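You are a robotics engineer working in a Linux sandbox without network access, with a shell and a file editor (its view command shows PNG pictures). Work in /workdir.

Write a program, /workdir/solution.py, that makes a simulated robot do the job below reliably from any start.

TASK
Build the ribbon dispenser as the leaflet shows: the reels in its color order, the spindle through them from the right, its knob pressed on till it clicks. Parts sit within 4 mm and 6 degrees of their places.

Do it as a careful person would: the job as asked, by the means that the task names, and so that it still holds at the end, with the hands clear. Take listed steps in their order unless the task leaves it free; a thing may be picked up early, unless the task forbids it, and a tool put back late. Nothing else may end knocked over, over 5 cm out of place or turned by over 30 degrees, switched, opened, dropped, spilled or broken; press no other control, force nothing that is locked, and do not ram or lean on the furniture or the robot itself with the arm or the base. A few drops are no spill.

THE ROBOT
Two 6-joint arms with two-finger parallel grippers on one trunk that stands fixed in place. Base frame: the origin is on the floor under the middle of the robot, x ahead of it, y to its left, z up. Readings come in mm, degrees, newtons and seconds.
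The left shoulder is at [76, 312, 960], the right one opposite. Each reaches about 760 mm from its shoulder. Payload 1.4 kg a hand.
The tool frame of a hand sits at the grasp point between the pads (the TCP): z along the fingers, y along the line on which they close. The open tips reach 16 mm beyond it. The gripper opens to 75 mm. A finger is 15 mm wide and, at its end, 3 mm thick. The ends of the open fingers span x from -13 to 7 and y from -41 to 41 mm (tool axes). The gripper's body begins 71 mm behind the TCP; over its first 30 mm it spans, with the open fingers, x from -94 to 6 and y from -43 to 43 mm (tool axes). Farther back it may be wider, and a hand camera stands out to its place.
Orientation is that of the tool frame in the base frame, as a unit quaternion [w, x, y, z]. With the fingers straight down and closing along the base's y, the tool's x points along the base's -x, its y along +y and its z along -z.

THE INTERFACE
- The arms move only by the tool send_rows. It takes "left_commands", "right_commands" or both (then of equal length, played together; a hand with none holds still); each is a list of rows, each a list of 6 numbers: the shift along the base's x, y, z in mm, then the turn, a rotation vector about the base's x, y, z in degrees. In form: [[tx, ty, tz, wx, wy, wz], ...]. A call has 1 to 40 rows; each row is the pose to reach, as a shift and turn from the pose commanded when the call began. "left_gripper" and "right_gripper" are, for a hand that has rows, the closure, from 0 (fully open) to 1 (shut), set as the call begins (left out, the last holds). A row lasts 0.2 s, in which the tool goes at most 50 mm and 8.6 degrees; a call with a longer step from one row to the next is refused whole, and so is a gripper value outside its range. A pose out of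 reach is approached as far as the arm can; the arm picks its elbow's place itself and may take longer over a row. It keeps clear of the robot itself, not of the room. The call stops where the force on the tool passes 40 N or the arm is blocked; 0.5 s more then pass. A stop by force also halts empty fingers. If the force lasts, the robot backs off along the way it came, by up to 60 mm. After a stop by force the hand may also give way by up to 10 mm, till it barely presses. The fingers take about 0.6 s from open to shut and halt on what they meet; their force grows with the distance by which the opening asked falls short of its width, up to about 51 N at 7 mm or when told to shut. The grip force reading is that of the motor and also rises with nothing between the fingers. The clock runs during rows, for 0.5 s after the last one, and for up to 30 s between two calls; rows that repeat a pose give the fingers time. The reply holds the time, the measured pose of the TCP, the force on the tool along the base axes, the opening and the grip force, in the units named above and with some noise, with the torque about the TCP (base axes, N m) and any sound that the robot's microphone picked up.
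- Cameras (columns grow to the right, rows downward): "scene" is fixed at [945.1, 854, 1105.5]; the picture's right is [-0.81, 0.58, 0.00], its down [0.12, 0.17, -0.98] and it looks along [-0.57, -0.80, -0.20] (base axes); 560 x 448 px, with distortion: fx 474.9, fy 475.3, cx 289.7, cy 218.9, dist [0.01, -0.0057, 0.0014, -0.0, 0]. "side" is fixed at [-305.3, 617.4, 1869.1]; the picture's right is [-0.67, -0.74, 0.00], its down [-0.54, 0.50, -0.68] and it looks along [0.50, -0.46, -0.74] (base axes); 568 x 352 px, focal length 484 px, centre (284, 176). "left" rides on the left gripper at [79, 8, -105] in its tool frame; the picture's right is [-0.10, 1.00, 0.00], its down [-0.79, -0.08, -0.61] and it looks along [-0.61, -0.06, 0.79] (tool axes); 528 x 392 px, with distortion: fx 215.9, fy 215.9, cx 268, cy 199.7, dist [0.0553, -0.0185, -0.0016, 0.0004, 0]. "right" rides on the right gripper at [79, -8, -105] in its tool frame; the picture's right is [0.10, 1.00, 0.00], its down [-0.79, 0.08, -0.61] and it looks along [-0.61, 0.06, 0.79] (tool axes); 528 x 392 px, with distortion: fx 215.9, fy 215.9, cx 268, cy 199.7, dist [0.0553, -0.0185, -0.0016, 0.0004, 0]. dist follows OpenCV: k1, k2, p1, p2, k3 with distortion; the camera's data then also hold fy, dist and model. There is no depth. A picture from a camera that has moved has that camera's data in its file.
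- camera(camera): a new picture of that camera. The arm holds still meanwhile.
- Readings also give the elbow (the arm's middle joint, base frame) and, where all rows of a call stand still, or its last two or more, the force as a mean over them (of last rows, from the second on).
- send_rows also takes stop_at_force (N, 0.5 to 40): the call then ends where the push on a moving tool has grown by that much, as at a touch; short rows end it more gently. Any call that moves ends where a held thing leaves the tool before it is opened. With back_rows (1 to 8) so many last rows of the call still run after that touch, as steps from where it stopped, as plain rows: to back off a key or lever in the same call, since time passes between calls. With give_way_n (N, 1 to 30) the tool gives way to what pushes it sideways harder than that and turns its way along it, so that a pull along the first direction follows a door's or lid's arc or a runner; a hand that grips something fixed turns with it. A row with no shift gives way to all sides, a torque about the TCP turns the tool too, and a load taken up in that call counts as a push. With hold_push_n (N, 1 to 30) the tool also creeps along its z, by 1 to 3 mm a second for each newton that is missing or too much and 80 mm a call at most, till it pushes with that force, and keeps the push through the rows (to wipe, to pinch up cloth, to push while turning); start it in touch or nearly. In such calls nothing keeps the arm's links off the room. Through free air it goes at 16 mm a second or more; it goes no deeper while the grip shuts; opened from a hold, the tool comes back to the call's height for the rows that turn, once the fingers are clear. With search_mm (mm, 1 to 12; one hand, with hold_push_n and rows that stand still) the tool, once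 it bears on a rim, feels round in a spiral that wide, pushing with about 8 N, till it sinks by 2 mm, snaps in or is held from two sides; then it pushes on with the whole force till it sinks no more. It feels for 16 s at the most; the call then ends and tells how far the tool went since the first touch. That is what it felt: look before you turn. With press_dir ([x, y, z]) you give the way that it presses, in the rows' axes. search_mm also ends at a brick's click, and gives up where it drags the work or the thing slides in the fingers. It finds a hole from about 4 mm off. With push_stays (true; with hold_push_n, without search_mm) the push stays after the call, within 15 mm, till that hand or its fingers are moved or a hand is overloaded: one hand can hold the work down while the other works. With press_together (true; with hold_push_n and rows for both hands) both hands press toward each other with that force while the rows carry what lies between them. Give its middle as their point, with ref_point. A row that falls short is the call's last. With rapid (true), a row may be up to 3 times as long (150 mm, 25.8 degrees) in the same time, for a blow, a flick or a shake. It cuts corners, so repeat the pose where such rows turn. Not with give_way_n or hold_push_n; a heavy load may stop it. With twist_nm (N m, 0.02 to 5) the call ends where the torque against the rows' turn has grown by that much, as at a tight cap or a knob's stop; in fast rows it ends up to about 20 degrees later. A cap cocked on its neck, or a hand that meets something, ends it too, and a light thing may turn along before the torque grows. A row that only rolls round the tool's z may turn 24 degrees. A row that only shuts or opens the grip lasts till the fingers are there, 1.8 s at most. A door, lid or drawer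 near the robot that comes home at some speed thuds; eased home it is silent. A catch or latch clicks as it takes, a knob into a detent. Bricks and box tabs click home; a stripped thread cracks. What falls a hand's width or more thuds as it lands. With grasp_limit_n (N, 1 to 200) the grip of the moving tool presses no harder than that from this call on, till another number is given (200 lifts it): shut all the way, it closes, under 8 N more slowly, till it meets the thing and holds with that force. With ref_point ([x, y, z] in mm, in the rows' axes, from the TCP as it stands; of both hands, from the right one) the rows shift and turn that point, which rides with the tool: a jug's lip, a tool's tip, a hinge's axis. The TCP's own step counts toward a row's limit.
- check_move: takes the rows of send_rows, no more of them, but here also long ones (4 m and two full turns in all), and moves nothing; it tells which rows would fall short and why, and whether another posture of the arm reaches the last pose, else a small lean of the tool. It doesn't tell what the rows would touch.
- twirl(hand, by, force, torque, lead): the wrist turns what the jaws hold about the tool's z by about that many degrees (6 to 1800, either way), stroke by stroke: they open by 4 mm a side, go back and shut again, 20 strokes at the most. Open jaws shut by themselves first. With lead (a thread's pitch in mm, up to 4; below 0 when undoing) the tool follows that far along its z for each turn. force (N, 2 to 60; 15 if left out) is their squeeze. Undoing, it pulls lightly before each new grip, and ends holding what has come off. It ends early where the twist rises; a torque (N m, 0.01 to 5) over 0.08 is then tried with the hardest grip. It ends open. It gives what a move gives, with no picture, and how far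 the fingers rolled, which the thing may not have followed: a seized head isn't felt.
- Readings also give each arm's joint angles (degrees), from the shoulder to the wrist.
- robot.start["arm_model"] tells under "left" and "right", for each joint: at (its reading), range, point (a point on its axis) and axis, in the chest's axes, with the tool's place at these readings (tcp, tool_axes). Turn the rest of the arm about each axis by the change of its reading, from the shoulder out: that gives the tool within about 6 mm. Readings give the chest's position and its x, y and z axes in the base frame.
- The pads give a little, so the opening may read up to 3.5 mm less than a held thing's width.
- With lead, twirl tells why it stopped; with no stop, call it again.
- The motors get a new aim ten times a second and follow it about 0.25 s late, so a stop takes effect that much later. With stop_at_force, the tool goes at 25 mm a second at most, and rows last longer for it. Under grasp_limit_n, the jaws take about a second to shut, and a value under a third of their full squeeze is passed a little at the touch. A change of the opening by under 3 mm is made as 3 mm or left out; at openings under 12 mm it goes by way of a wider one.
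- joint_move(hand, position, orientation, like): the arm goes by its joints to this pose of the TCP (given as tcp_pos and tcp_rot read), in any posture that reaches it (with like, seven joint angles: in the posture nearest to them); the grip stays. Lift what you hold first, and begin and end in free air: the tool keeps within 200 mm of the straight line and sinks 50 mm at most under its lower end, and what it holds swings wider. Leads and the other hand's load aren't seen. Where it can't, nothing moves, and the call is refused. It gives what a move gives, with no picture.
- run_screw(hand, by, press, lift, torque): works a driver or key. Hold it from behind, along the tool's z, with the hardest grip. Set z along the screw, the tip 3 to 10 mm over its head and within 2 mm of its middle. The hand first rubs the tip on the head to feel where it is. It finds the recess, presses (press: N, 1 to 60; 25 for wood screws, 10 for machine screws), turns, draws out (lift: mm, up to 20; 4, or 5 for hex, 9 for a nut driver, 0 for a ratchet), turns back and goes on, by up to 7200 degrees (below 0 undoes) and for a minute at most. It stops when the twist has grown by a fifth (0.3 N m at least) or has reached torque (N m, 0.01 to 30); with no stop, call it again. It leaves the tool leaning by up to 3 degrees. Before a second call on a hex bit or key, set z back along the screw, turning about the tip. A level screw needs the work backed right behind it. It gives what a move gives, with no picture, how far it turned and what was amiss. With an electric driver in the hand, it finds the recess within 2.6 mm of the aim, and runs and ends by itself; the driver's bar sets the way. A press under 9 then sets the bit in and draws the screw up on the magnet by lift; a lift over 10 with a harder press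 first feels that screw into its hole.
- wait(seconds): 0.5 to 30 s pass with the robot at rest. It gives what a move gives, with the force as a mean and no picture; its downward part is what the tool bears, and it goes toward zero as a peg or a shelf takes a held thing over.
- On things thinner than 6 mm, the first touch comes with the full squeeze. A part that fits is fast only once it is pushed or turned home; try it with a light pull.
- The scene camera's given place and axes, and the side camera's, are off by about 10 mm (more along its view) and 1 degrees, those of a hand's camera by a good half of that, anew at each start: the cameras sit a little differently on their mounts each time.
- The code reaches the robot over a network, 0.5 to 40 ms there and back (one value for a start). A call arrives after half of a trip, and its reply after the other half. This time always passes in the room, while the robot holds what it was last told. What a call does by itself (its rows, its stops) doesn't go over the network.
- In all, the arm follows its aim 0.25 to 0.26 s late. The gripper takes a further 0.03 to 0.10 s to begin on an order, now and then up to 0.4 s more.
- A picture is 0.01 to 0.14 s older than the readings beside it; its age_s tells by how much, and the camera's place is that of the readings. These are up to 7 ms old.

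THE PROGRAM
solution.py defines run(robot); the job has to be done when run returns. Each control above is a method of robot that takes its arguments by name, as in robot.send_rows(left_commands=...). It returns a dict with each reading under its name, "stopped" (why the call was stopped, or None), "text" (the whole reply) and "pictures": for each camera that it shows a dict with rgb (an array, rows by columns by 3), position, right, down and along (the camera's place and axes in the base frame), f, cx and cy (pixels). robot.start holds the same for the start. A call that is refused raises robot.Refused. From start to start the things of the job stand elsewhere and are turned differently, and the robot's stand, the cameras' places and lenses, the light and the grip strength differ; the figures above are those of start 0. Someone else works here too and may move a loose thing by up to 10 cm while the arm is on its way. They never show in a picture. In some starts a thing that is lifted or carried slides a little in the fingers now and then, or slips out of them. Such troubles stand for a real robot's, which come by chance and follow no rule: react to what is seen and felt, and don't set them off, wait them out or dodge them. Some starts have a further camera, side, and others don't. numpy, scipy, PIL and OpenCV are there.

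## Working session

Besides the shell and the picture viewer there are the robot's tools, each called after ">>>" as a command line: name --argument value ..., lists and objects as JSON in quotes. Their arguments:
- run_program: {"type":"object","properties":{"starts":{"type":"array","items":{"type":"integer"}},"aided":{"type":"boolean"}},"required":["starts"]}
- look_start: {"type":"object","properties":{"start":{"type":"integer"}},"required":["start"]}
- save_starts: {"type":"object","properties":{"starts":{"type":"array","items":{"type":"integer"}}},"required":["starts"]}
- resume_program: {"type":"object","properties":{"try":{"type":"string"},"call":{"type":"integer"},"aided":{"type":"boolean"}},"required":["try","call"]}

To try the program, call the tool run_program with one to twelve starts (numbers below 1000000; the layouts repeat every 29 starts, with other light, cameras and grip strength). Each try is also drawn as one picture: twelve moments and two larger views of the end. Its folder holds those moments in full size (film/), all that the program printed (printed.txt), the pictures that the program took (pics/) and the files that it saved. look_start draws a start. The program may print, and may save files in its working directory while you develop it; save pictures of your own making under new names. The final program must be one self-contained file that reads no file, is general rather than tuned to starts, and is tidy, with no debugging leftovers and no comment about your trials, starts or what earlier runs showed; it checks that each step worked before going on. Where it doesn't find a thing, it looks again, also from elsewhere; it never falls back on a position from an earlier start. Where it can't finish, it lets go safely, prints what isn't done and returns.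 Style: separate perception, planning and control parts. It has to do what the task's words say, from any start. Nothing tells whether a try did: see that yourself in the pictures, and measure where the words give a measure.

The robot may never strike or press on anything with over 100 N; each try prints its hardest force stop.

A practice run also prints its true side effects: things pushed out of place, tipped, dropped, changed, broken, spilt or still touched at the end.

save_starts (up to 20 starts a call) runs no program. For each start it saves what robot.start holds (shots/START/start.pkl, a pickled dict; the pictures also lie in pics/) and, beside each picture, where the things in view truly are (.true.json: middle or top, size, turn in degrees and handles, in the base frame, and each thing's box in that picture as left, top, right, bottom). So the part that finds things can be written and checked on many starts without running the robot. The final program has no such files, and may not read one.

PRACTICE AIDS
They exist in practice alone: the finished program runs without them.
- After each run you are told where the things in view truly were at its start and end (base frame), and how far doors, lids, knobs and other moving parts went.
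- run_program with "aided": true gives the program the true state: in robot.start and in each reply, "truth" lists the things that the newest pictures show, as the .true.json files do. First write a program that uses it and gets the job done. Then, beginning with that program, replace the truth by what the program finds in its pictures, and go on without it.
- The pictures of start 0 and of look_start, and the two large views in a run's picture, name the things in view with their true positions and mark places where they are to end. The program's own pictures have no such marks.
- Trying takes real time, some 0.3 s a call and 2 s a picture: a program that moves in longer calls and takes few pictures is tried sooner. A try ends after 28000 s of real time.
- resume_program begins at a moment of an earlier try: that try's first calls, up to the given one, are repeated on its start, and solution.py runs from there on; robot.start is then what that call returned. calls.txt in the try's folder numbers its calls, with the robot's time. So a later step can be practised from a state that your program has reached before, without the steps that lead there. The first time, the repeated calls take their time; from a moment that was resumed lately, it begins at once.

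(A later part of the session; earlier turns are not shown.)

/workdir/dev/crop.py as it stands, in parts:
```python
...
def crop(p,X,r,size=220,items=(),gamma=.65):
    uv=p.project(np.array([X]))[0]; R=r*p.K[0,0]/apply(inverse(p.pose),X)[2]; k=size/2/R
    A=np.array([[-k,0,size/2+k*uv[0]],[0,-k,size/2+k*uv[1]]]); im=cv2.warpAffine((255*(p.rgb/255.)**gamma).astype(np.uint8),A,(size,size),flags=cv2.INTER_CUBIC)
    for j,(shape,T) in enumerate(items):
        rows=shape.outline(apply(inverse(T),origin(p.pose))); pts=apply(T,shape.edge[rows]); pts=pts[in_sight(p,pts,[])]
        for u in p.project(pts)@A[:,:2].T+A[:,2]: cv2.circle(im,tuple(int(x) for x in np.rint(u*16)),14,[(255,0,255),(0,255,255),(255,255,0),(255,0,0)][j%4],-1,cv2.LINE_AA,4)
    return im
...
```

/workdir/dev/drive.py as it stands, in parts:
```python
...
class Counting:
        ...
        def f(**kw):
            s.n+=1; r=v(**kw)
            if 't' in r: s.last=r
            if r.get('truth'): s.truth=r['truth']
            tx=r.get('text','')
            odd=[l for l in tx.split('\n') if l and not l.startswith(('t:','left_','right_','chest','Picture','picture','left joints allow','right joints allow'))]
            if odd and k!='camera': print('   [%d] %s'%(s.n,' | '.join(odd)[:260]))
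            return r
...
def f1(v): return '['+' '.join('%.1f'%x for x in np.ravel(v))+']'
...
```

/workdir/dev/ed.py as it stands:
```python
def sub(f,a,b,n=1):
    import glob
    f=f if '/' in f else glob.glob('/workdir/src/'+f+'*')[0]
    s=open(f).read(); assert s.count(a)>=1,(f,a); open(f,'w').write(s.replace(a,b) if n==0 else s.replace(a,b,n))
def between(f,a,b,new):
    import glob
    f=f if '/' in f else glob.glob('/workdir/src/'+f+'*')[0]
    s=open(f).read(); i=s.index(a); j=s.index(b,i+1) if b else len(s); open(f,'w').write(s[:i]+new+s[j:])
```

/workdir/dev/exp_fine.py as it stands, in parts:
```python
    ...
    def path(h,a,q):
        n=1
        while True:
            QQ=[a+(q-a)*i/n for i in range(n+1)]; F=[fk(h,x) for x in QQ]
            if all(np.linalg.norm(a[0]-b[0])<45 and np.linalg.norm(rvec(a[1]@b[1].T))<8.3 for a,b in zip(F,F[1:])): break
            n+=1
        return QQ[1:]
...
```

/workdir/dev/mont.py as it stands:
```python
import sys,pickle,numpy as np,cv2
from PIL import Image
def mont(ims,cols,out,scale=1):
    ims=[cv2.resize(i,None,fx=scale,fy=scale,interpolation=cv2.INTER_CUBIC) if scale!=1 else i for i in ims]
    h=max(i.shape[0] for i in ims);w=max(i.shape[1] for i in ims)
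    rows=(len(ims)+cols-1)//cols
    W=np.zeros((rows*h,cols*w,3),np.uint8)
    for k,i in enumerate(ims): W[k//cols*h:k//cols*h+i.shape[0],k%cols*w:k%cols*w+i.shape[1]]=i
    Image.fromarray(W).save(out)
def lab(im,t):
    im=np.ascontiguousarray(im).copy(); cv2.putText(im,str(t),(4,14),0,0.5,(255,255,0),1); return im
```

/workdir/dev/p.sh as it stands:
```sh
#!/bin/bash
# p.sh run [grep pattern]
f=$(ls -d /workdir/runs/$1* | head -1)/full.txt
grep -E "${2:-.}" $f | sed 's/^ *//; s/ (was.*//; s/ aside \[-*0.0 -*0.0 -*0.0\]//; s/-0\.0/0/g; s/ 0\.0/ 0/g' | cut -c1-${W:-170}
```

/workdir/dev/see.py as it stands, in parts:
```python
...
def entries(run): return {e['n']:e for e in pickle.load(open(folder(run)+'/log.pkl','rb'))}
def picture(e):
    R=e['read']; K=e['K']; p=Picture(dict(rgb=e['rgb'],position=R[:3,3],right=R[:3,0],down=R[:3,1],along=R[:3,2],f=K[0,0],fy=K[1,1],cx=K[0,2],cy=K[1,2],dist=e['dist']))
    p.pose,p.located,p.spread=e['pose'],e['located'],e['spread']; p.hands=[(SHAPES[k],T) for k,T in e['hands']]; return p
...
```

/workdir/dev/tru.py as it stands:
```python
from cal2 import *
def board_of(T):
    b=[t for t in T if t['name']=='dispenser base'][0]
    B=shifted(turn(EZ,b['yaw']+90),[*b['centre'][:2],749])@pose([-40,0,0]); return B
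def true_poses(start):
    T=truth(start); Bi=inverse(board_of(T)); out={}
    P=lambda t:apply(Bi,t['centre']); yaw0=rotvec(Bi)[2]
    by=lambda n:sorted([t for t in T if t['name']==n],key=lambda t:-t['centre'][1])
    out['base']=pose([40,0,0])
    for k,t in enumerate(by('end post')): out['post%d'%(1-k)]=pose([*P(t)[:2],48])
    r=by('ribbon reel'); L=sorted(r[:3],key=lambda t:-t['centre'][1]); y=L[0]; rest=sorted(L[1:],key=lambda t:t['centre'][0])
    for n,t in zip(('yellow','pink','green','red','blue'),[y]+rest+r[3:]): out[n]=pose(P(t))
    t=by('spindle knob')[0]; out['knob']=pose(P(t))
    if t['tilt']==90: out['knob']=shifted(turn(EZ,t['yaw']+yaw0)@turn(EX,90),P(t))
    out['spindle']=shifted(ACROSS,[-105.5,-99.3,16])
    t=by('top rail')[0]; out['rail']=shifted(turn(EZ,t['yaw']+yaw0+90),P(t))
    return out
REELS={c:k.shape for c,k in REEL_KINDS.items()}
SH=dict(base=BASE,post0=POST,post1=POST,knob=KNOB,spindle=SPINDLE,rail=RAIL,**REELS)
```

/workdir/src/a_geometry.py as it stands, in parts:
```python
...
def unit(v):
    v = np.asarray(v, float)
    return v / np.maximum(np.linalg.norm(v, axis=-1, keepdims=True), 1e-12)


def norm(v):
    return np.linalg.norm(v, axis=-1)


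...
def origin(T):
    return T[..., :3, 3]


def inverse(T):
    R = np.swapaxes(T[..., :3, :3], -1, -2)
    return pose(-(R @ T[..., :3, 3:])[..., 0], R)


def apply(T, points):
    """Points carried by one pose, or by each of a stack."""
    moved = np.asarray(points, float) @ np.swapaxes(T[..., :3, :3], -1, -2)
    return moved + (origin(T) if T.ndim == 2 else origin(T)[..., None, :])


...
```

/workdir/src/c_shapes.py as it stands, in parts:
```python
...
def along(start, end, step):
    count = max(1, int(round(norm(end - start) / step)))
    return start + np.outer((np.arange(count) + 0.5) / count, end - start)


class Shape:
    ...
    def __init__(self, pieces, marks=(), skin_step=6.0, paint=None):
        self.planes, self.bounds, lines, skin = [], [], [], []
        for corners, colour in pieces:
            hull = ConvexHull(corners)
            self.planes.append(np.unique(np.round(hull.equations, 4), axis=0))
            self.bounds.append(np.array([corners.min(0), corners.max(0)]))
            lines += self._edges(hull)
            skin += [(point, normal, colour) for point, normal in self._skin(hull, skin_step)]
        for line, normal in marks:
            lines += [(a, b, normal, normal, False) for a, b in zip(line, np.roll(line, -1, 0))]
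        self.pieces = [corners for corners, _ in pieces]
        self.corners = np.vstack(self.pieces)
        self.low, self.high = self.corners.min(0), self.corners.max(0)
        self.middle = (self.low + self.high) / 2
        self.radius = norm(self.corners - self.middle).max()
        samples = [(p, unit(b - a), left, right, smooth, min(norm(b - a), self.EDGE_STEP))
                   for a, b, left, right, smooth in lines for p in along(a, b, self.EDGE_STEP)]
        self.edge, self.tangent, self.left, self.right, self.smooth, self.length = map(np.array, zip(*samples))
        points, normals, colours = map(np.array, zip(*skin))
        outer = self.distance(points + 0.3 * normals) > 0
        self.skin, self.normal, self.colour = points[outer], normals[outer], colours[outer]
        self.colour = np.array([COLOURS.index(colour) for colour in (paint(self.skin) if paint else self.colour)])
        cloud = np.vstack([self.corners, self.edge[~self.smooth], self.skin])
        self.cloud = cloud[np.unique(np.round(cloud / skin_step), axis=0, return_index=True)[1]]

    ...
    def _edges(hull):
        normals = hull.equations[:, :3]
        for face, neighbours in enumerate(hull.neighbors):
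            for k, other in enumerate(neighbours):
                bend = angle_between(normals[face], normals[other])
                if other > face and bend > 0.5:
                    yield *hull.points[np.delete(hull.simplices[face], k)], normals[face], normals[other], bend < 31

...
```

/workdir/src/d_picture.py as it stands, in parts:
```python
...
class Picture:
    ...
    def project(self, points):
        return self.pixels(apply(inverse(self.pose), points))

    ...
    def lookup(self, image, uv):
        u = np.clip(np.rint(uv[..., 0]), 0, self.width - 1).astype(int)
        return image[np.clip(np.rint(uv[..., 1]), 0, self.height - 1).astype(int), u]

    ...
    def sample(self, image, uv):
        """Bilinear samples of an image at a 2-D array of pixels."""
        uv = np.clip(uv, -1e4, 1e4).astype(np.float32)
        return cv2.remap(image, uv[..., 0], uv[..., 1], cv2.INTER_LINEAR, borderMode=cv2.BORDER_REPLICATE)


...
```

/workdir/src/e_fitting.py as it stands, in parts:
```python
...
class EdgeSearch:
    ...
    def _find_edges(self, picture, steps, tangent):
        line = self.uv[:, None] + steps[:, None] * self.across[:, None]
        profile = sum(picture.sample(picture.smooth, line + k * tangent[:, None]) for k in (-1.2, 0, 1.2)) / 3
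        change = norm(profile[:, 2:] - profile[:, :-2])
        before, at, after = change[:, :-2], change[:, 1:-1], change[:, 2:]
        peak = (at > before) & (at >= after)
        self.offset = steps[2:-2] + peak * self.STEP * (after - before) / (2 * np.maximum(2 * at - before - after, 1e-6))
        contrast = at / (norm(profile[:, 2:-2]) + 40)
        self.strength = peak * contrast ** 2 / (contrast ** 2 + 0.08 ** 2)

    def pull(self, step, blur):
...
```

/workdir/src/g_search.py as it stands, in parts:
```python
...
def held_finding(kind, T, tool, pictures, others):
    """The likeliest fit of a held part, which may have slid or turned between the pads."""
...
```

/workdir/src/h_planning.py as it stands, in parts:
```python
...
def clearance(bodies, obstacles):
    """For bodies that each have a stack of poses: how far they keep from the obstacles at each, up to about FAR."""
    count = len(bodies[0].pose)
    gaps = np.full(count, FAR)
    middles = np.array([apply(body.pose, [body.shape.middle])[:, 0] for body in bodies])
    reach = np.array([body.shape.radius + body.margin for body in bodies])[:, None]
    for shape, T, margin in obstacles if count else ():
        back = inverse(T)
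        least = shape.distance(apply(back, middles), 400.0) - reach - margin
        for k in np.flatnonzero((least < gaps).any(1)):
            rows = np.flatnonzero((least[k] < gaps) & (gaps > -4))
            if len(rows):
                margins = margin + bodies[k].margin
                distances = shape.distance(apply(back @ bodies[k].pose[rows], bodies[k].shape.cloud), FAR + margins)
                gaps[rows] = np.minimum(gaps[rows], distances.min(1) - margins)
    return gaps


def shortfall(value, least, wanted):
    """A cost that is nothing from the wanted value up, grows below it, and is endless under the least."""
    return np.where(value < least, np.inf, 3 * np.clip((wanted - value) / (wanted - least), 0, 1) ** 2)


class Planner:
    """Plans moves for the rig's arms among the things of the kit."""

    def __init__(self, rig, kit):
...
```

```bash
cd /workdir; dev/p.sh 026 | sed -n '/PLAN spindle/,$p' | grep -v joints | cut -c1-135 | head -90
```

```text
[141] PLAN spindle: right w24 yaw90 tilt30 direct cost 2.8  0.1s
[149] grasped, opening 22.6
[150] line -> tips [-146.1 -0.3 -7.8] turn [-0.1 0 0.3] F [0.8 0.5 -0.6]
[157] measured tips [-2.6 -205.7 -7.8] turn [-1.1 0 0.5]
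[162] aimed in 5, J1, hover 4.7 tips [-0.1 -187.5 -0.5] turn [-0.2 0 0.2]
[164] measured tips [5.5 -192.0 1.3] turn [0.1 0 0.1]
[166] aimed in 2, J1, hover 3.8 tips [-0.1 -187.5 -0.4] turn [0.2 0 -0.2]
[167] line -> tips [-0.6 -184.1 -0.2] turn [-0.5 0 0.1] F [2.5 -2.8 -0.6]
[168] line -> tips [-1.5 -191.4 -0.7] turn [0 0 0.2] F [-4.2 0.4 -0.3]
[169] aimed in 1, J1, hover 4.2 tips [-1.3 -187.5 0.7] turn [-0.3 0 -0.1] aside [-1.3 0 1.2]
[170] line -> tips [-1.3 -184.4 -0.1] turn [-0.5 0 0.3] F [-2.9 -0.4 -0.2]
[171] line -> tips [1.2 -192.9 -0.6] turn [-0.1 0 0] F [0.9 0.5 -0.7]
[173] aimed in 2, J1, hover 6.2 tips [2.1 -187.5 -0.9] turn [-0.4 0 0.1] aside [1.9 0 -0.7]
[174] line -> tips [0.7 -184.3 -0.5] turn [-0.7 0 0.2] F [5.7 -4.3 1.0]
[175] line -> tips [0.2 -192.7 -0.3] turn [0 0 0.1] F [0.1 0.7 -1.0]
[179] aimed in 4, J1, hover 4.5 tips [-0.1 -187.5 0] turn [-0.3 0 -0.3]
[181] measured tips [3.8 -192.1 3.1] turn [0.6 0 -0.5]
[186] aimed in 5, J1, hover 5.0 tips [0.4 -187.5 0.6] turn [-0.3 0 -0.1]
[187] line -> tips [-0.7 -183.9 0.2] turn [-0.7 0 0.3] F [3.0 -2.9 0]
[188] line -> tips [-0.7 -191.2 -1.2] turn [-0.1 0 0.2] F [-0.9 -0.4 -0.5]
[194] aimed in 6, J1, hover 4.2 tips [0.0 -187.5 -1.1] turn [-0.1 0 0] aside [0.2 0 -0.2]
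[195] line -> tips [-0.9 -184.4 -1.8] turn [-0.5 0 0.2] F [3.7 -3.2 -0.7]
[196] line -> tips [-0.4 -191.9 0.1] turn [-0.1 0 0.1] F [-1.8 -0.3 -0.9]
[197] aimed in 1, J1, hover 4.3 tips [-1.8 -187.5 -0.3] turn [-0.1 0 -0.1] aside [-1.4 0 0.1]
[198] line -> tips [-2.2 -184.3 -1.4] turn [-0.6 0 0.3] F [1.0 -3.4 -1.1]
[199] line -> tips [-0.6 -191.5 -1.2] turn [-0.1 0 0.2] F [-1.5 0.6 -1.6]
[202] aimed in 3, J1, hover 4.0 tips [0.1 -187.5 -0.2] turn [-0.2 0 -0.3]
[204] spindle held moved [0.0 -0.3 -1.5 -2.1 0 0.6]
[204] measured tips [0.4 -192.3 -9.2] turn [-2.4 0 0.4]
[207] aimed in 3, J1, hover 5.6 tips [0.3 -187.5 -0.1] turn [-0.3 0 -0.2]
[208] line -> tips [1.8 -180.7 -0.7] turn [-0.4 0 0.1] F [1.5 -1.0 -0.1]
[209] line -> tips [1.0 -30.3 -1.3] turn [-0.5 0 0.2] F [-1.0 0.1 -1.0]
[215] aimed in 7, J1, hover 6.4 tips [-2.6 -23.5 -0.5] turn [-0.4 0 0.1]
[217] spindle held moved [-0.3 0 2.7 0.8 0 0.4]
[217] measured tips [2.1 -29.9 5.2] turn [0.4 0 0.5]
[227] aimed in 10, J1, hover 3.7 tips [-0.7 -23.5 1.8] turn [0 0 -0.2]
[228] line -> tips [1.6 -12.8 3.9] turn [0.6 0 0.1] F [3.6 0.3 -1.8]
[229] line -> tips [0.3 1.7 3.4] turn [0.4 0 0.4] F [-0.1 -0.2 -0.2]
[234] SEATED spindle tips [1.0 1.2 2.4] turn [0.1 0 0] base [0.0 0.4 -0.1]
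== saved 7 call 234 t 402 real 300
[240] knob moved [0.1 -0.1 0 0 0 98.8]
[240] PLAN knob: left w24 yaw-115 tilt45 direct cost 2.0  0.3s
[248] grasped, opening 22.6
[250] knob held moved [-2.9 -4.6 -0.1 -1.1 0.4 0]
[255] knob held moved [0 1.2 5.7 1.8 0 0.4]
[255] measured tips [-1.3 31.9 5.0] turn [1.8 0 0.6]
[258] spindle moved [-1.9 -2.6 -0.9 -7.7 0 -4.6]
knob: the spindle is 31 mm from where it was
[260] PLAN knob: left w24 yaw-90 tilt45 direct cost 0.6  0.2s
[264] measured tips [0.7 29.1 0.8] turn [-0.3 0 1.0]
[269] spindle moved [0.9 1.3 -1.6 -0.5 -0.3 -2.3]
knob: the spindle is 9 mm from where it was
[273] PLAN knob: left w24 yaw-90 tilt47 direct cost 0.9  0.2s
[278] measured tips [-0.6 30.6 -1.2] turn [0.4 0 0.3]
[284] grasped, opening 22.6
[287] aimed in 2, J1, hover 5.1 tips [-0.1 11.0 0.3] turn [0.1 0 -1.0]
[288] measured tips [2.1 16.3 0.3] turn [0.1 0 -1.6]
[289] aimed in 1, J1, hover 5.3 tips [0.1 11.0 0.3] turn [0.1 0 -1.2]
[290] line -> tips [0.2 2.8 -1.1] turn [0.2 0 -0.1] F [1.8 -0.6 -0.4]
[296] heard: snap
knob: the knob does not click
[302] line -> tips [-4.1 23.1 23.9] turn [-0.1 0 -0.5] F [1.4 -6.4 -3.2]
[305] PLAN knob: left w24 yaw-91 tilt48 air to right w24 at [20.0 76.0 190.0] cost 9.9  3.4s
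[307] knob held moved [0.1 -1.4 -3.0 1.6 -0.1 -0.5]
[310] knob held moved [0.1 9.1 -4.3 1.2 0 -0.1]
knob: the knob is 10 mm from where it was
knob: no way is found for the knob
knob: no way is found for the knob
if part not in b.kit.reels: b.fit(part); save(b,str(k))
~~~~~^^^^^^
File "/workdir/src/r_building.py", line 59, in fit
raise GiveUp(f"the {part.name} is not fitted")
lib.GiveUp: the knob is not fitted
calls 312 pictures 54 real 511
```

```bash
cd /workdir; cat > dev/k3.py <<'E'
from see import *
E=entries('026'); ims=[]
for n in (156,157,164,180,181,204,216,217):
    e=E[n]; p=picture(e); T=E[n+1 if n+1 in E else n]['parts']['spindle']; print(n,e['arm'],f1(origin(p.pose)))
    ims.append(lab(crop(p,apply(T,[0,0,125]),120,300,[(SPINDLE,T),(POST,e['parts']['right post'])]),str(n)))
mont(ims,4,'/workdir/view/a.png')
E
python3 dev/k3.py
```

```text
156 right [72.2 -292.3 197.3]
157 left [-247.8 -54.4 221.0]
164 left [-248.4 -55.8 221.3]
180 right [66.7 -280.7 202.7]
181 left [-248.0 -55.2 222.2]
204 left [-247.8 -55.4 223.0]
216 right [62.7 -121.2 205.1]
217 left [-248.6 -55.5 222.8]
```

View /workdir/view/a.png

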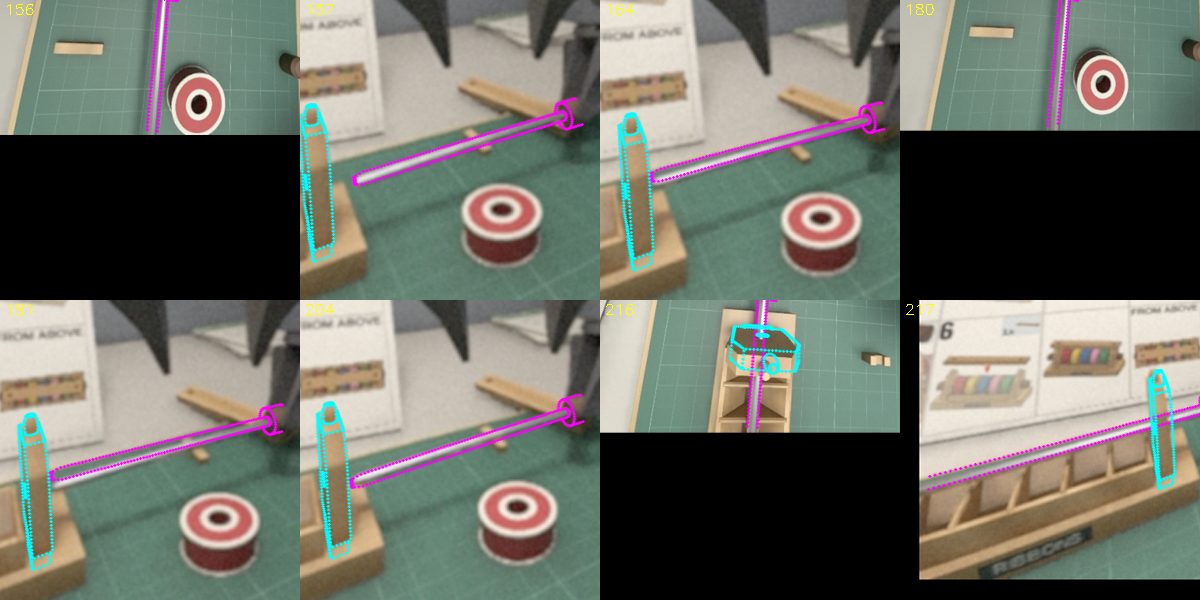

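```bash
cd /workdir; cat > dev/k3.py <<'E'
from see import *
E=entries('026'); ims=[]
for n,z in ((157,180),(164,180),(181,180),(204,180),(180,90),(217,120)):
    e=E[n]; p=picture(e); T=E[n+1 if n+1 in E else n]['parts']['spindle']
    ims.append(lab(crop(p,apply(T,[0,0,z]),28,200,[(SPINDLE,T)]),str(n)))
    uv=p.project(apply(T,[0,0,z])); r=int(28*216/norm(apply(T,[0,0,z])-origin(p.pose)))+1; u,v=np.rint(uv).astype(int)
    s=np.log(p.smooth+6); c=np.dstack([s[...,0]-s[...,1],s[...,2]-s[...,1],0*s[...,0]]); p.rgb=np.clip(128+c*300,0,255).astype(np.uint8); ims.append(crop(p,apply(T,[0,0,z]),28,200,[]))
mont(ims[0::2]+ims[1::2],6,'/workdir/view/a.png')
E
python3 dev/k3.py
```

```text
(no output)
```

View /workdir/view/a.png

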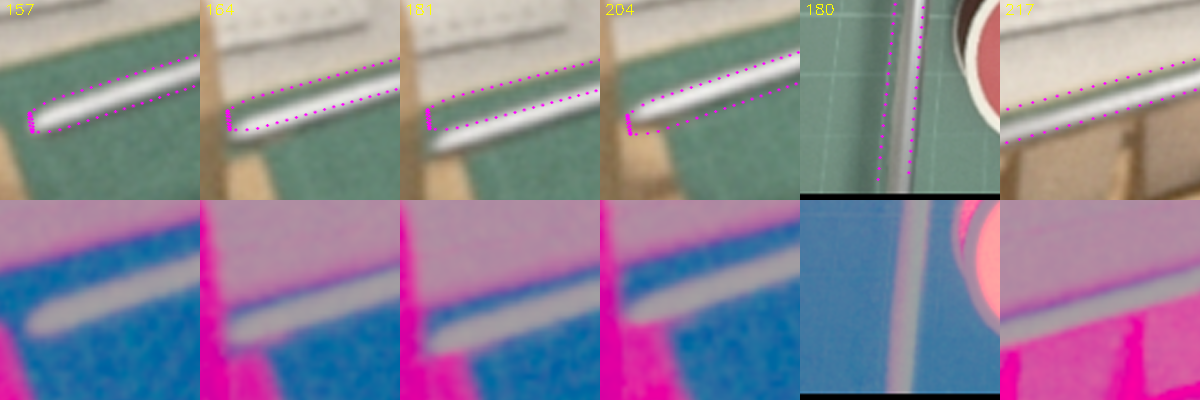

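```bash
cd /workdir; python3 - <<'E'
import sys; sys.path.insert(0,'dev')
from ed import *
sub('c_shapes','''            lines += self._edges(hull)
''','''            lines += [line + (-1 if paint else COLOURS.index(colour),) for line in self._edges(hull)]
''')
sub('c_shapes','(a, b, normal, normal, False) for','(a, b, normal, normal, False, -1) for')
sub('c_shapes','''        samples = [(p, unit(b - a), left, right, smooth, min(norm(b - a), self.EDGE_STEP))
                   for a, b, left, right, smooth in lines for p in along(a, b, self.EDGE_STEP)]
        self.edge, self.tangent, self.left, self.right, self.smooth, self.length = map(np.array, zip(*samples))
''','''        samples = [(p, unit(b - a), min(norm(b - a), self.EDGE_STEP), *rest) for a, b, *rest in lines for p in along(a, b, self.EDGE_STEP)]
        self.edge, self.tangent, self.length, self.left, self.right, self.smooth, self.edge_colour = map(np.array, zip(*samples))
''')
sub('e_fitting','''        if len(rows):
            self._find_edges(picture, steps, tangent)

    def _find_edges(self, picture, steps, tangent):
        line = self.uv[:, None] + steps[:, None] * self.across[:, None]
        profile = sum(picture.sample(picture.smooth, line + k * tangent[:, None]) for k in (-1.2, 0, 1.2)) / 3
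''','''        if len(rows):
            left, right = shape.left[rows] @ T[:3, :3].T, shape.right[rows] @ T[:3, :3].T
            sight = origin(picture.pose) - points
            inward = -np.sign((slope * (left + right)).sum(1)) * ((sight * left).sum(1) * (sight * right).sum(1) < 0)
            self._find_edges(picture, steps, tangent, shape.edge_colour[rows], inward)

    def _find_edges(self, picture, steps, tangent, colour, inward):
        """Bare steel shows by its hue, not by its glints; an edge with a foreign colour on its inner side counts for little."""
        line = self.uv[:, None] + steps[:, None] * self.across[:, None]
        profile = sum(picture.sample(picture.smooth, line + k * tangent[:, None]) for k in (-1.2, 0, 1.2)) / 3
        steel = colour == COLOURS.index("grey")
        profile[steel] *= (150 / (profile[steel].mean(2, keepdims=True) + 10)) ** 0.85
        inner = picture.lookup(picture.colours, line[:, 2:-2] + 1.5 * (inward[:, None] * self.across)[:, None])
        foreign = (AFFINITY[colour[:, None], inner] < 0) & ((colour >= 0) & (inward != 0))[:, None]
''')
sub('e_fitting','''0.08 ** 2)
''','''np.where(steel, 0.04, 0.08)[:, None] ** 2) * np.where(foreign, 0.15, 1)
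''')
E
cat > dev/k3.py <<'E'
from see import *
E=entries('026'); ims=[]; ref=None
for ns in ((151,),(156,157),(163,164),(180,181),(203,204),(216,217)):
    e=E[max(ns)]; T=e['parts']['spindle']; others=[(BY[k].shape,v) for k,v in e['parts'].items() if k!='spindle' and v is not None]; tool=E[ns[0]]['tool']
    P=[picture(E[n]) for n in ns]; f=held_finding(SPINDLE_KIND,T,tool,P,others); ih=inverse(tool)@f.pose
    print(ns,'tip moved',f1(apply(f.pose,[0,0,198])-apply(T,[0,0,198])),'in hand',f1(origin(ih)),'tip',f1(apply(ih,[0,0,198])),'%.2f %.2f'%(f.colours,f.support))
    ims.append(lab(crop(P[-1],apply(T,[0,0,170 if ns[0]<210 and len(ns)>1 else 100]),35,200,[(SPINDLE,f.pose)]),str(ns)))
mont(ims,6,'/workdir/view/a.png')
E
python3 dev/k3.py; python3 dev/srch.py 0 15 3
```

```text
(151,) tip moved [2.7 -6.6 -51.0] in hand [-8.1 1.3 19.8] tip [141.1 1.6 149.9] 0.89 0.74
(156, 157) tip moved [0.4 0.0 0.3] in hand [1.1 0.0 10.0] tip [170.9 0.1 111.8] 0.86 0.69
(163, 164) tip moved [-2.4 0.1 0.4] in hand [1.4 0.4 9.8] tip [171.9 -0.1 110.4] 0.85 0.71
(180, 181) tip moved [-3.3 -0.1 -4.0] in hand [1.2 0.6 10.2] tip [171.4 -0.0 111.3] 0.88 0.68
(203, 204) tip moved [-1.3 0.1 3.5] in hand [1.3 0.7 9.7] tip [170.7 0.1 112.3] 0.84 0.69
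(216, 217) tip moved [0.2 -0.0 -1.1] in hand [2.2 1.8 8.1] tip [171.1 -0.0 111.5] 0.82 0.69
0 27s .(0.76) | top -1 -2 -2 0 14 0(0.72) | .(0.75) | .(0.73) | .(0.78) | .(0.81) | .(0.78) | .(0.74) | .(0.84) | .(0.64) | .(0.67)
15 25s .(0.81) | top 0 -1 -1 -4 -0 -0(0.78) | .(0.73) | .(0.69) | .(0.84) | .(0.81) | .(0.83) | .(0.78) | .(0.84) | .(0.64) | knob -0 0 -3 -14 -89 0(0.56)
3 22s .(0.78) | .(0.83) | .(0.72) | .(0.71) | .(0.82) | .(0.76) | .(0.82) | .(0.78) | .(0.83) | .(0.67) | .(0.71)
```

View /workdir/view/a.png

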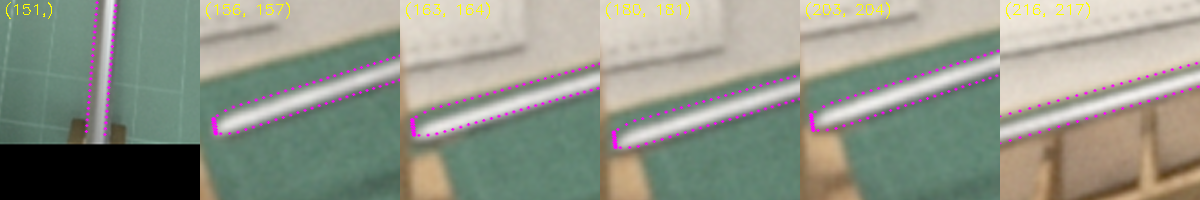

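```bash
cd /workdir; wc -l src/*.py; cat solution.py; cat dev/lib.py dev/drive.py dev/p.sh
```

```text
   102 src/a_geometry.py
    76 src/b_kinematics.py
   138 src/c_shapes.py
   158 src/c_tkit.py
   236 src/d_picture.py
    86 src/e_fitting.py
   121 src/f_calibration.py
   228 src/g_search.py
    51 src/g_watch.py
   161 src/h_planning.py
   224 src/i_transfer.py
   203 src/m_control.py
    52 src/n_moving.py
    63 src/o_scouting.py
    79 src/p_handling.py
   120 src/q_seating.py
    59 src/r_building.py
  2157 total
import sys
sys.path.insert(0,'/workdir/dev')
from drive import *
@guarded
def run(robot):
    b=start(robot,'/workdir/runs/015_start5/state_survey.pkl',level=1)
    b.kit.knob.doubtful=b.kit.rail.doubtful=True
    for p,q in zip(b.kit.parts,Kit().parts): p.seat=q.seat
    b.kit.spindle.lies=SPINDLE_ON_RESTS
    for k,part in enumerate(b.kit.parts):
        if part not in b.kit.reels: b.fit(part); save(b,str(k))
import glob,pickle,sys,time,os
sys.path.insert(0,'/workdir/dev')
for _f in sorted(glob.glob('/workdir/src/*.py')): exec(compile(open(_f).read(),_f,'exec'))
from mont import mont,lab
from plot import plot
np.set_printoptions(precision=2,suppress=True,linewidth=170)
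def overlay(p,items,scale=3,box=None,gamma=.6,others=(),flip=True):
    im=(255*(p.rgb/255.)**gamma).astype(np.uint8); im=cv2.resize(im,None,fx=scale,fy=scale,interpolation=cv2.INTER_CUBIC); U=[]
    for k,(shape,T) in enumerate(items):
        rows=shape.outline(apply(inverse(T),origin(p.pose))); pts=apply(T,shape.edge[rows]); pts=pts[in_sight(p,pts,others)]
        uv=p.project(pts); U.append(uv)
        for u in uv: cv2.circle(im,tuple(int(x) for x in np.rint(((u+.5)*scale-.5)*16)),14,[(255,0,255),(0,255,255),(255,255,0),(255,0,0)][k%4],-1,cv2.LINE_AA,4)
    if box=='auto' or isinstance(box,int):
        U=np.vstack(U) if len(np.vstack(U)) else np.array([[264,196.]]); c=(U.min(0)+U.max(0))/2; r=(U.max(0)-U.min(0))/2+15 if box=='auto' else np.array([box,box])
        box=[int(max(x,0)) for x in(c[0]-r[0],c[0]+r[0],c[1]-r[1],c[1]+r[1])]
    if box: im=im[box[2]*scale:box[3]*scale,box[0]*scale:box[1]*scale]
    return im[::-1,::-1] if flip else im
"""Development harness: logs, pickles state, keeps pictures with overlays."""
import lib
from lib import *
from tru import board_of
import traceback,functools
LOG=[]; MOVES=[]
class Counting:
    def __init__(s,robot): s._r=robot; s.n=0; s.last=robot.start; s.truth=robot.start.get('truth'); s.texts=[]
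    def __getattr__(s,k):
        v=getattr(s._r,k)
        if k in('start','Refused') or not callable(v): return v
        def f(**kw):
            s.n+=1; r=v(**kw)
            if 't' in r: s.last=r
            if r.get('truth'): s.truth=r['truth']
            tx=r.get('text','')
            odd=[l for l in tx.split('\n') if l and not l.startswith(('t:','left_','right_','chest','Picture','picture','left joints allow','right joints allow'))]
            if odd and k!='camera': print('   [%d] %s'%(s.n,' | '.join(odd)[:260]))
            return r
        return f
def state(b):
    return dict(n=b.rig.robot.n,arms=[{k:v for k,v in vars(a).items() if k not in('rig','load')} for a in b.rig.arms],
        parts=[dict({k:v for k,v in vars(p).items() if k not in('kind','shape','holder','seat')},holder=p.holder.name if p.holder else None) for p in [b.kit.base]+b.kit.parts])
def save(b,name): pickle.dump(state(b),open(f'state_{name}.pkl','wb')); print('== saved',name,'call',b.rig.robot.n,'t %.0f'%b.rig.robot.last['t'],'real %.0f'%(time.time()-T0),flush=True)
def restore(b,path):
    s=pickle.load(open(path,'rb')) if isinstance(path,str) else path
    if hasattr(b.rig,'robot'): b.rig.robot.n=s['n']
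    for a,d in zip(b.rig.arms,s['arms']): vars(a).update(d); a.load=None
    for p,d in zip([b.kit.base]+b.kit.parts,s['parts']):
        vars(p).update(d); p.holder={a.name:a for a in b.rig.arms}.get(d['holder'])
        if p.holder: p.holder.load=p
def f1(v): return '['+' '.join('%.1f'%x for x in np.ravel(v))+']'
def wrap(cls,name,after=None,before=None):
    old=getattr(cls,name)
    @functools.wraps(old)
    def new(self,*a,**k):
        pre=before(self,*a,**k) if before else None
        r=old(self,*a,**k)
        if after: after(self,r,pre,*a,**k)
        return r
    setattr(cls,name,new)
def desc(T):
    z=T[:3,2]; return 'yaw%.0f tilt%.0f'%(np.degrees(np.arctan2(z[1],z[0])),np.degrees(np.arccos(np.clip(-z[2],-1,1))))
def rel(kit,part):
    home=part.kind.nearest(kit.home(part),part.pose); d=difference(part.pose,home); R=kit.base.lies[:3,:3].T
    return 'tips '+f1((apply(part.pose,part.kind.tips)-apply(home,part.kind.tips))@R.T)+' turn '+f1(R@d[3:])
T0=time.time()
def instrument(level=1):
    def looked(w,p,pre,arm):
        LOG.append(dict(n=w.rig.robot.n,arm=arm.name,pose=p.pose,located=p.located,fit=p.grid_fit,state=state(types.SimpleNamespace(rig=w.rig,kit=w.kit)) if 0 else None,
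           tool=arm.tool(),opening=arm.opening,parts={q.name:q.pose for q in [w.kit.base]+w.kit.parts},K=p.K,dist=p.dist,rgb=p.rgb,read=p.read_pose,q=arm.q,way=arm.way,hands=[(SHAPE_ID.get(id(s)),T) for s,T in p.hands],spread=p.spread))
        if level>1 or not p.located: print('   [%d] look %s %s'%(w.rig.robot.n,arm.name,'model off '+f1(difference(p.pose,pre)) if p.located else 'NOT located %d %.2f'%p.grid_fit))
    wrap(Watch,'look',looked,lambda w,arm:arm.model.camera(arm.q,arm.way))
    def upd(w,r,pre,part,pictures,*a,**k):
        if part.pose is not None:
            for e in LOG[-len(pictures):]: e['parts'][part.name]=part.pose
        d=difference(part.pose,pre) if pre is not None and part.pose is not None else None
        if level>1 or not r or d is None or norm(d)>2.5: print('   [%d] %s%s %s'%(w.rig.robot.n,part.name,' held' if part.holder else '','NOT SURE' if not r else 'moved '+f1(d) if d is not None else 'at '+f1(origin(part.pose))))
    for n in('follow','search'): wrap(Watch,n,upd,lambda w,part,*a,**k:part.pose)
    def planned(t,r,pre,*a):
        hold,ch,cost=r[:3]; print('[%d] PLAN %s: %s w%d %s'%(t.planner.rig.robot.n,t.part.name,hold.arm.name,hold.grasp.width,desc(t.part.pose@hold.grasp.tool)),'direct' if not ch else ('air' if ch[2] else 'mat')+' to %s w%d at %s'%(ch[0].arm.name,ch[0].grasp.width,f1(origin(ch[1]))),'cost %.1f  %.1fs'%(cost,time.time()-pre))
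    wrap(Transfer,"plan",planned,lambda t,*a:time.time())
    wrap(Seater,'measure',lambda s,r,pre,part,arms:print('   [%d] measured'%s.rig.robot.n,rel(s.kit,part),'(was %s)'%pre),lambda s,part,arms:rel(s.kit,part))
    def lined(arm,r,pre,path,free=True):
        if arm.load and not free and B and norm(origin(arm.load.pose)-origin(B[0].kit.home(arm.load)))<arm.load.kind.entry+30: print('   [%d] line ->'%arm.rig.robot.n,rel(B[0].kit,arm.load),'F',f1(arm.rig.robot.last[arm.name+'_contact_force']))
    wrap(Arm,'follow',lined)
    wrap(Arm,'follow',lambda a,r,pre,path,free=True:MOVES.append(dict(pre,name=a.name,n=a.rig.robot.n,path=np.array(path),end=a.q,free=free,load=bool(a.load))),lambda a,*x,**k:dict(start=a.q,way=a.way,lag=a.lag.copy()))
    def aimed_(s,r,pre,part,mouth,aside):
        arm=part.holder; w=s.kit.base.lies[:3,:3]@part.kind.way_in; sl=arm.stroke_for(apply(part.pose,part.kind.tips).mean(0),w)[1]; old=part.in_hand; h=progress(s.kit,part,part.pose)[0]-mouth
        part.in_hand=inverse(arm.tool())@shifted(part.pose,sl*h); print('   [%d] aimed in %d, J%d, hover %.1f'%(s.rig.robot.n,s.rig.robot.n-pre,np.argmax(abs(r))+1,h),rel(s.kit,part),'aside',f1(aside)); part.in_hand=old
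    wrap(Seater,'aim',aimed_,lambda s,*a:s.rig.robot.n)
    wrap(Handler,'grasp',lambda h,r,pre,part,arm,g,**k:print('   [%d] grasped, opening %.1f'%(h.rig.robot.n,arm.opening)))
    def checked(s,r,pre,part,eyes,*a): print('[%d] SEATED %s'%(s.rig.robot.n,part.name),rel(s.kit,part),'base',f1(difference(s.kit.base.lies,pose([40,0,0]))[[0,1,5]]))
    wrap(Seater,'check',checked)
import types
B=[]
SHAPES=dict(f1=FINGERS[1],f2=FINGERS[-1],palm=PALM,cam=CAMERA_HOUSING,wrist=WRIST_LINK,fore=FOREARM_LINK); SHAPE_ID={id(v):k for k,v in SHAPES.items()}
def start(robot,resume=None,level=1):
    instrument(level); b=Builder(Counting(robot)); B.append(b)
    if resume: restore(b,resume)
    return b
def finish():
    pickle.dump(LOG,open('log.pkl','wb')); pickle.dump(MOVES,open('moves.pkl','wb')); print('calls',B[0].rig.robot.n,'pictures',len(LOG),'real %.0f'%(time.time()-T0))
def guarded(f):
    def run(robot):
        real=sys.stdout; sys.stdout=open('full.txt','w',buffering=1)
        try: f(robot)
        except Exception: print(''.join(traceback.format_exc().splitlines(True)[-5:]))
        finally:
            finish(); sys.stdout.close(); sys.stdout=real
            L=open('full.txt').read().splitlines(); import re
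            keep=[l for l in L if re.match(r'[a-zA-Z]',l) or 'stopped' in l]
            print('\n'.join(l[:140] for l in keep[-8:])); print('seated:',[p.name[:3] for p in B[0].kit.parts if p.seated])
    return run
#!/bin/bash
# p.sh run [grep pattern]
f=$(ls -d /workdir/runs/$1* | head -1)/full.txt
grep -E "${2:-.}" $f | sed 's/^ *//; s/ (was.*//; s/ aside \[-*0.0 -*0.0 -*0.0\]//; s/-0\.0/0/g; s/ 0\.0/ 0/g' | cut -c1-${W:-170}
```

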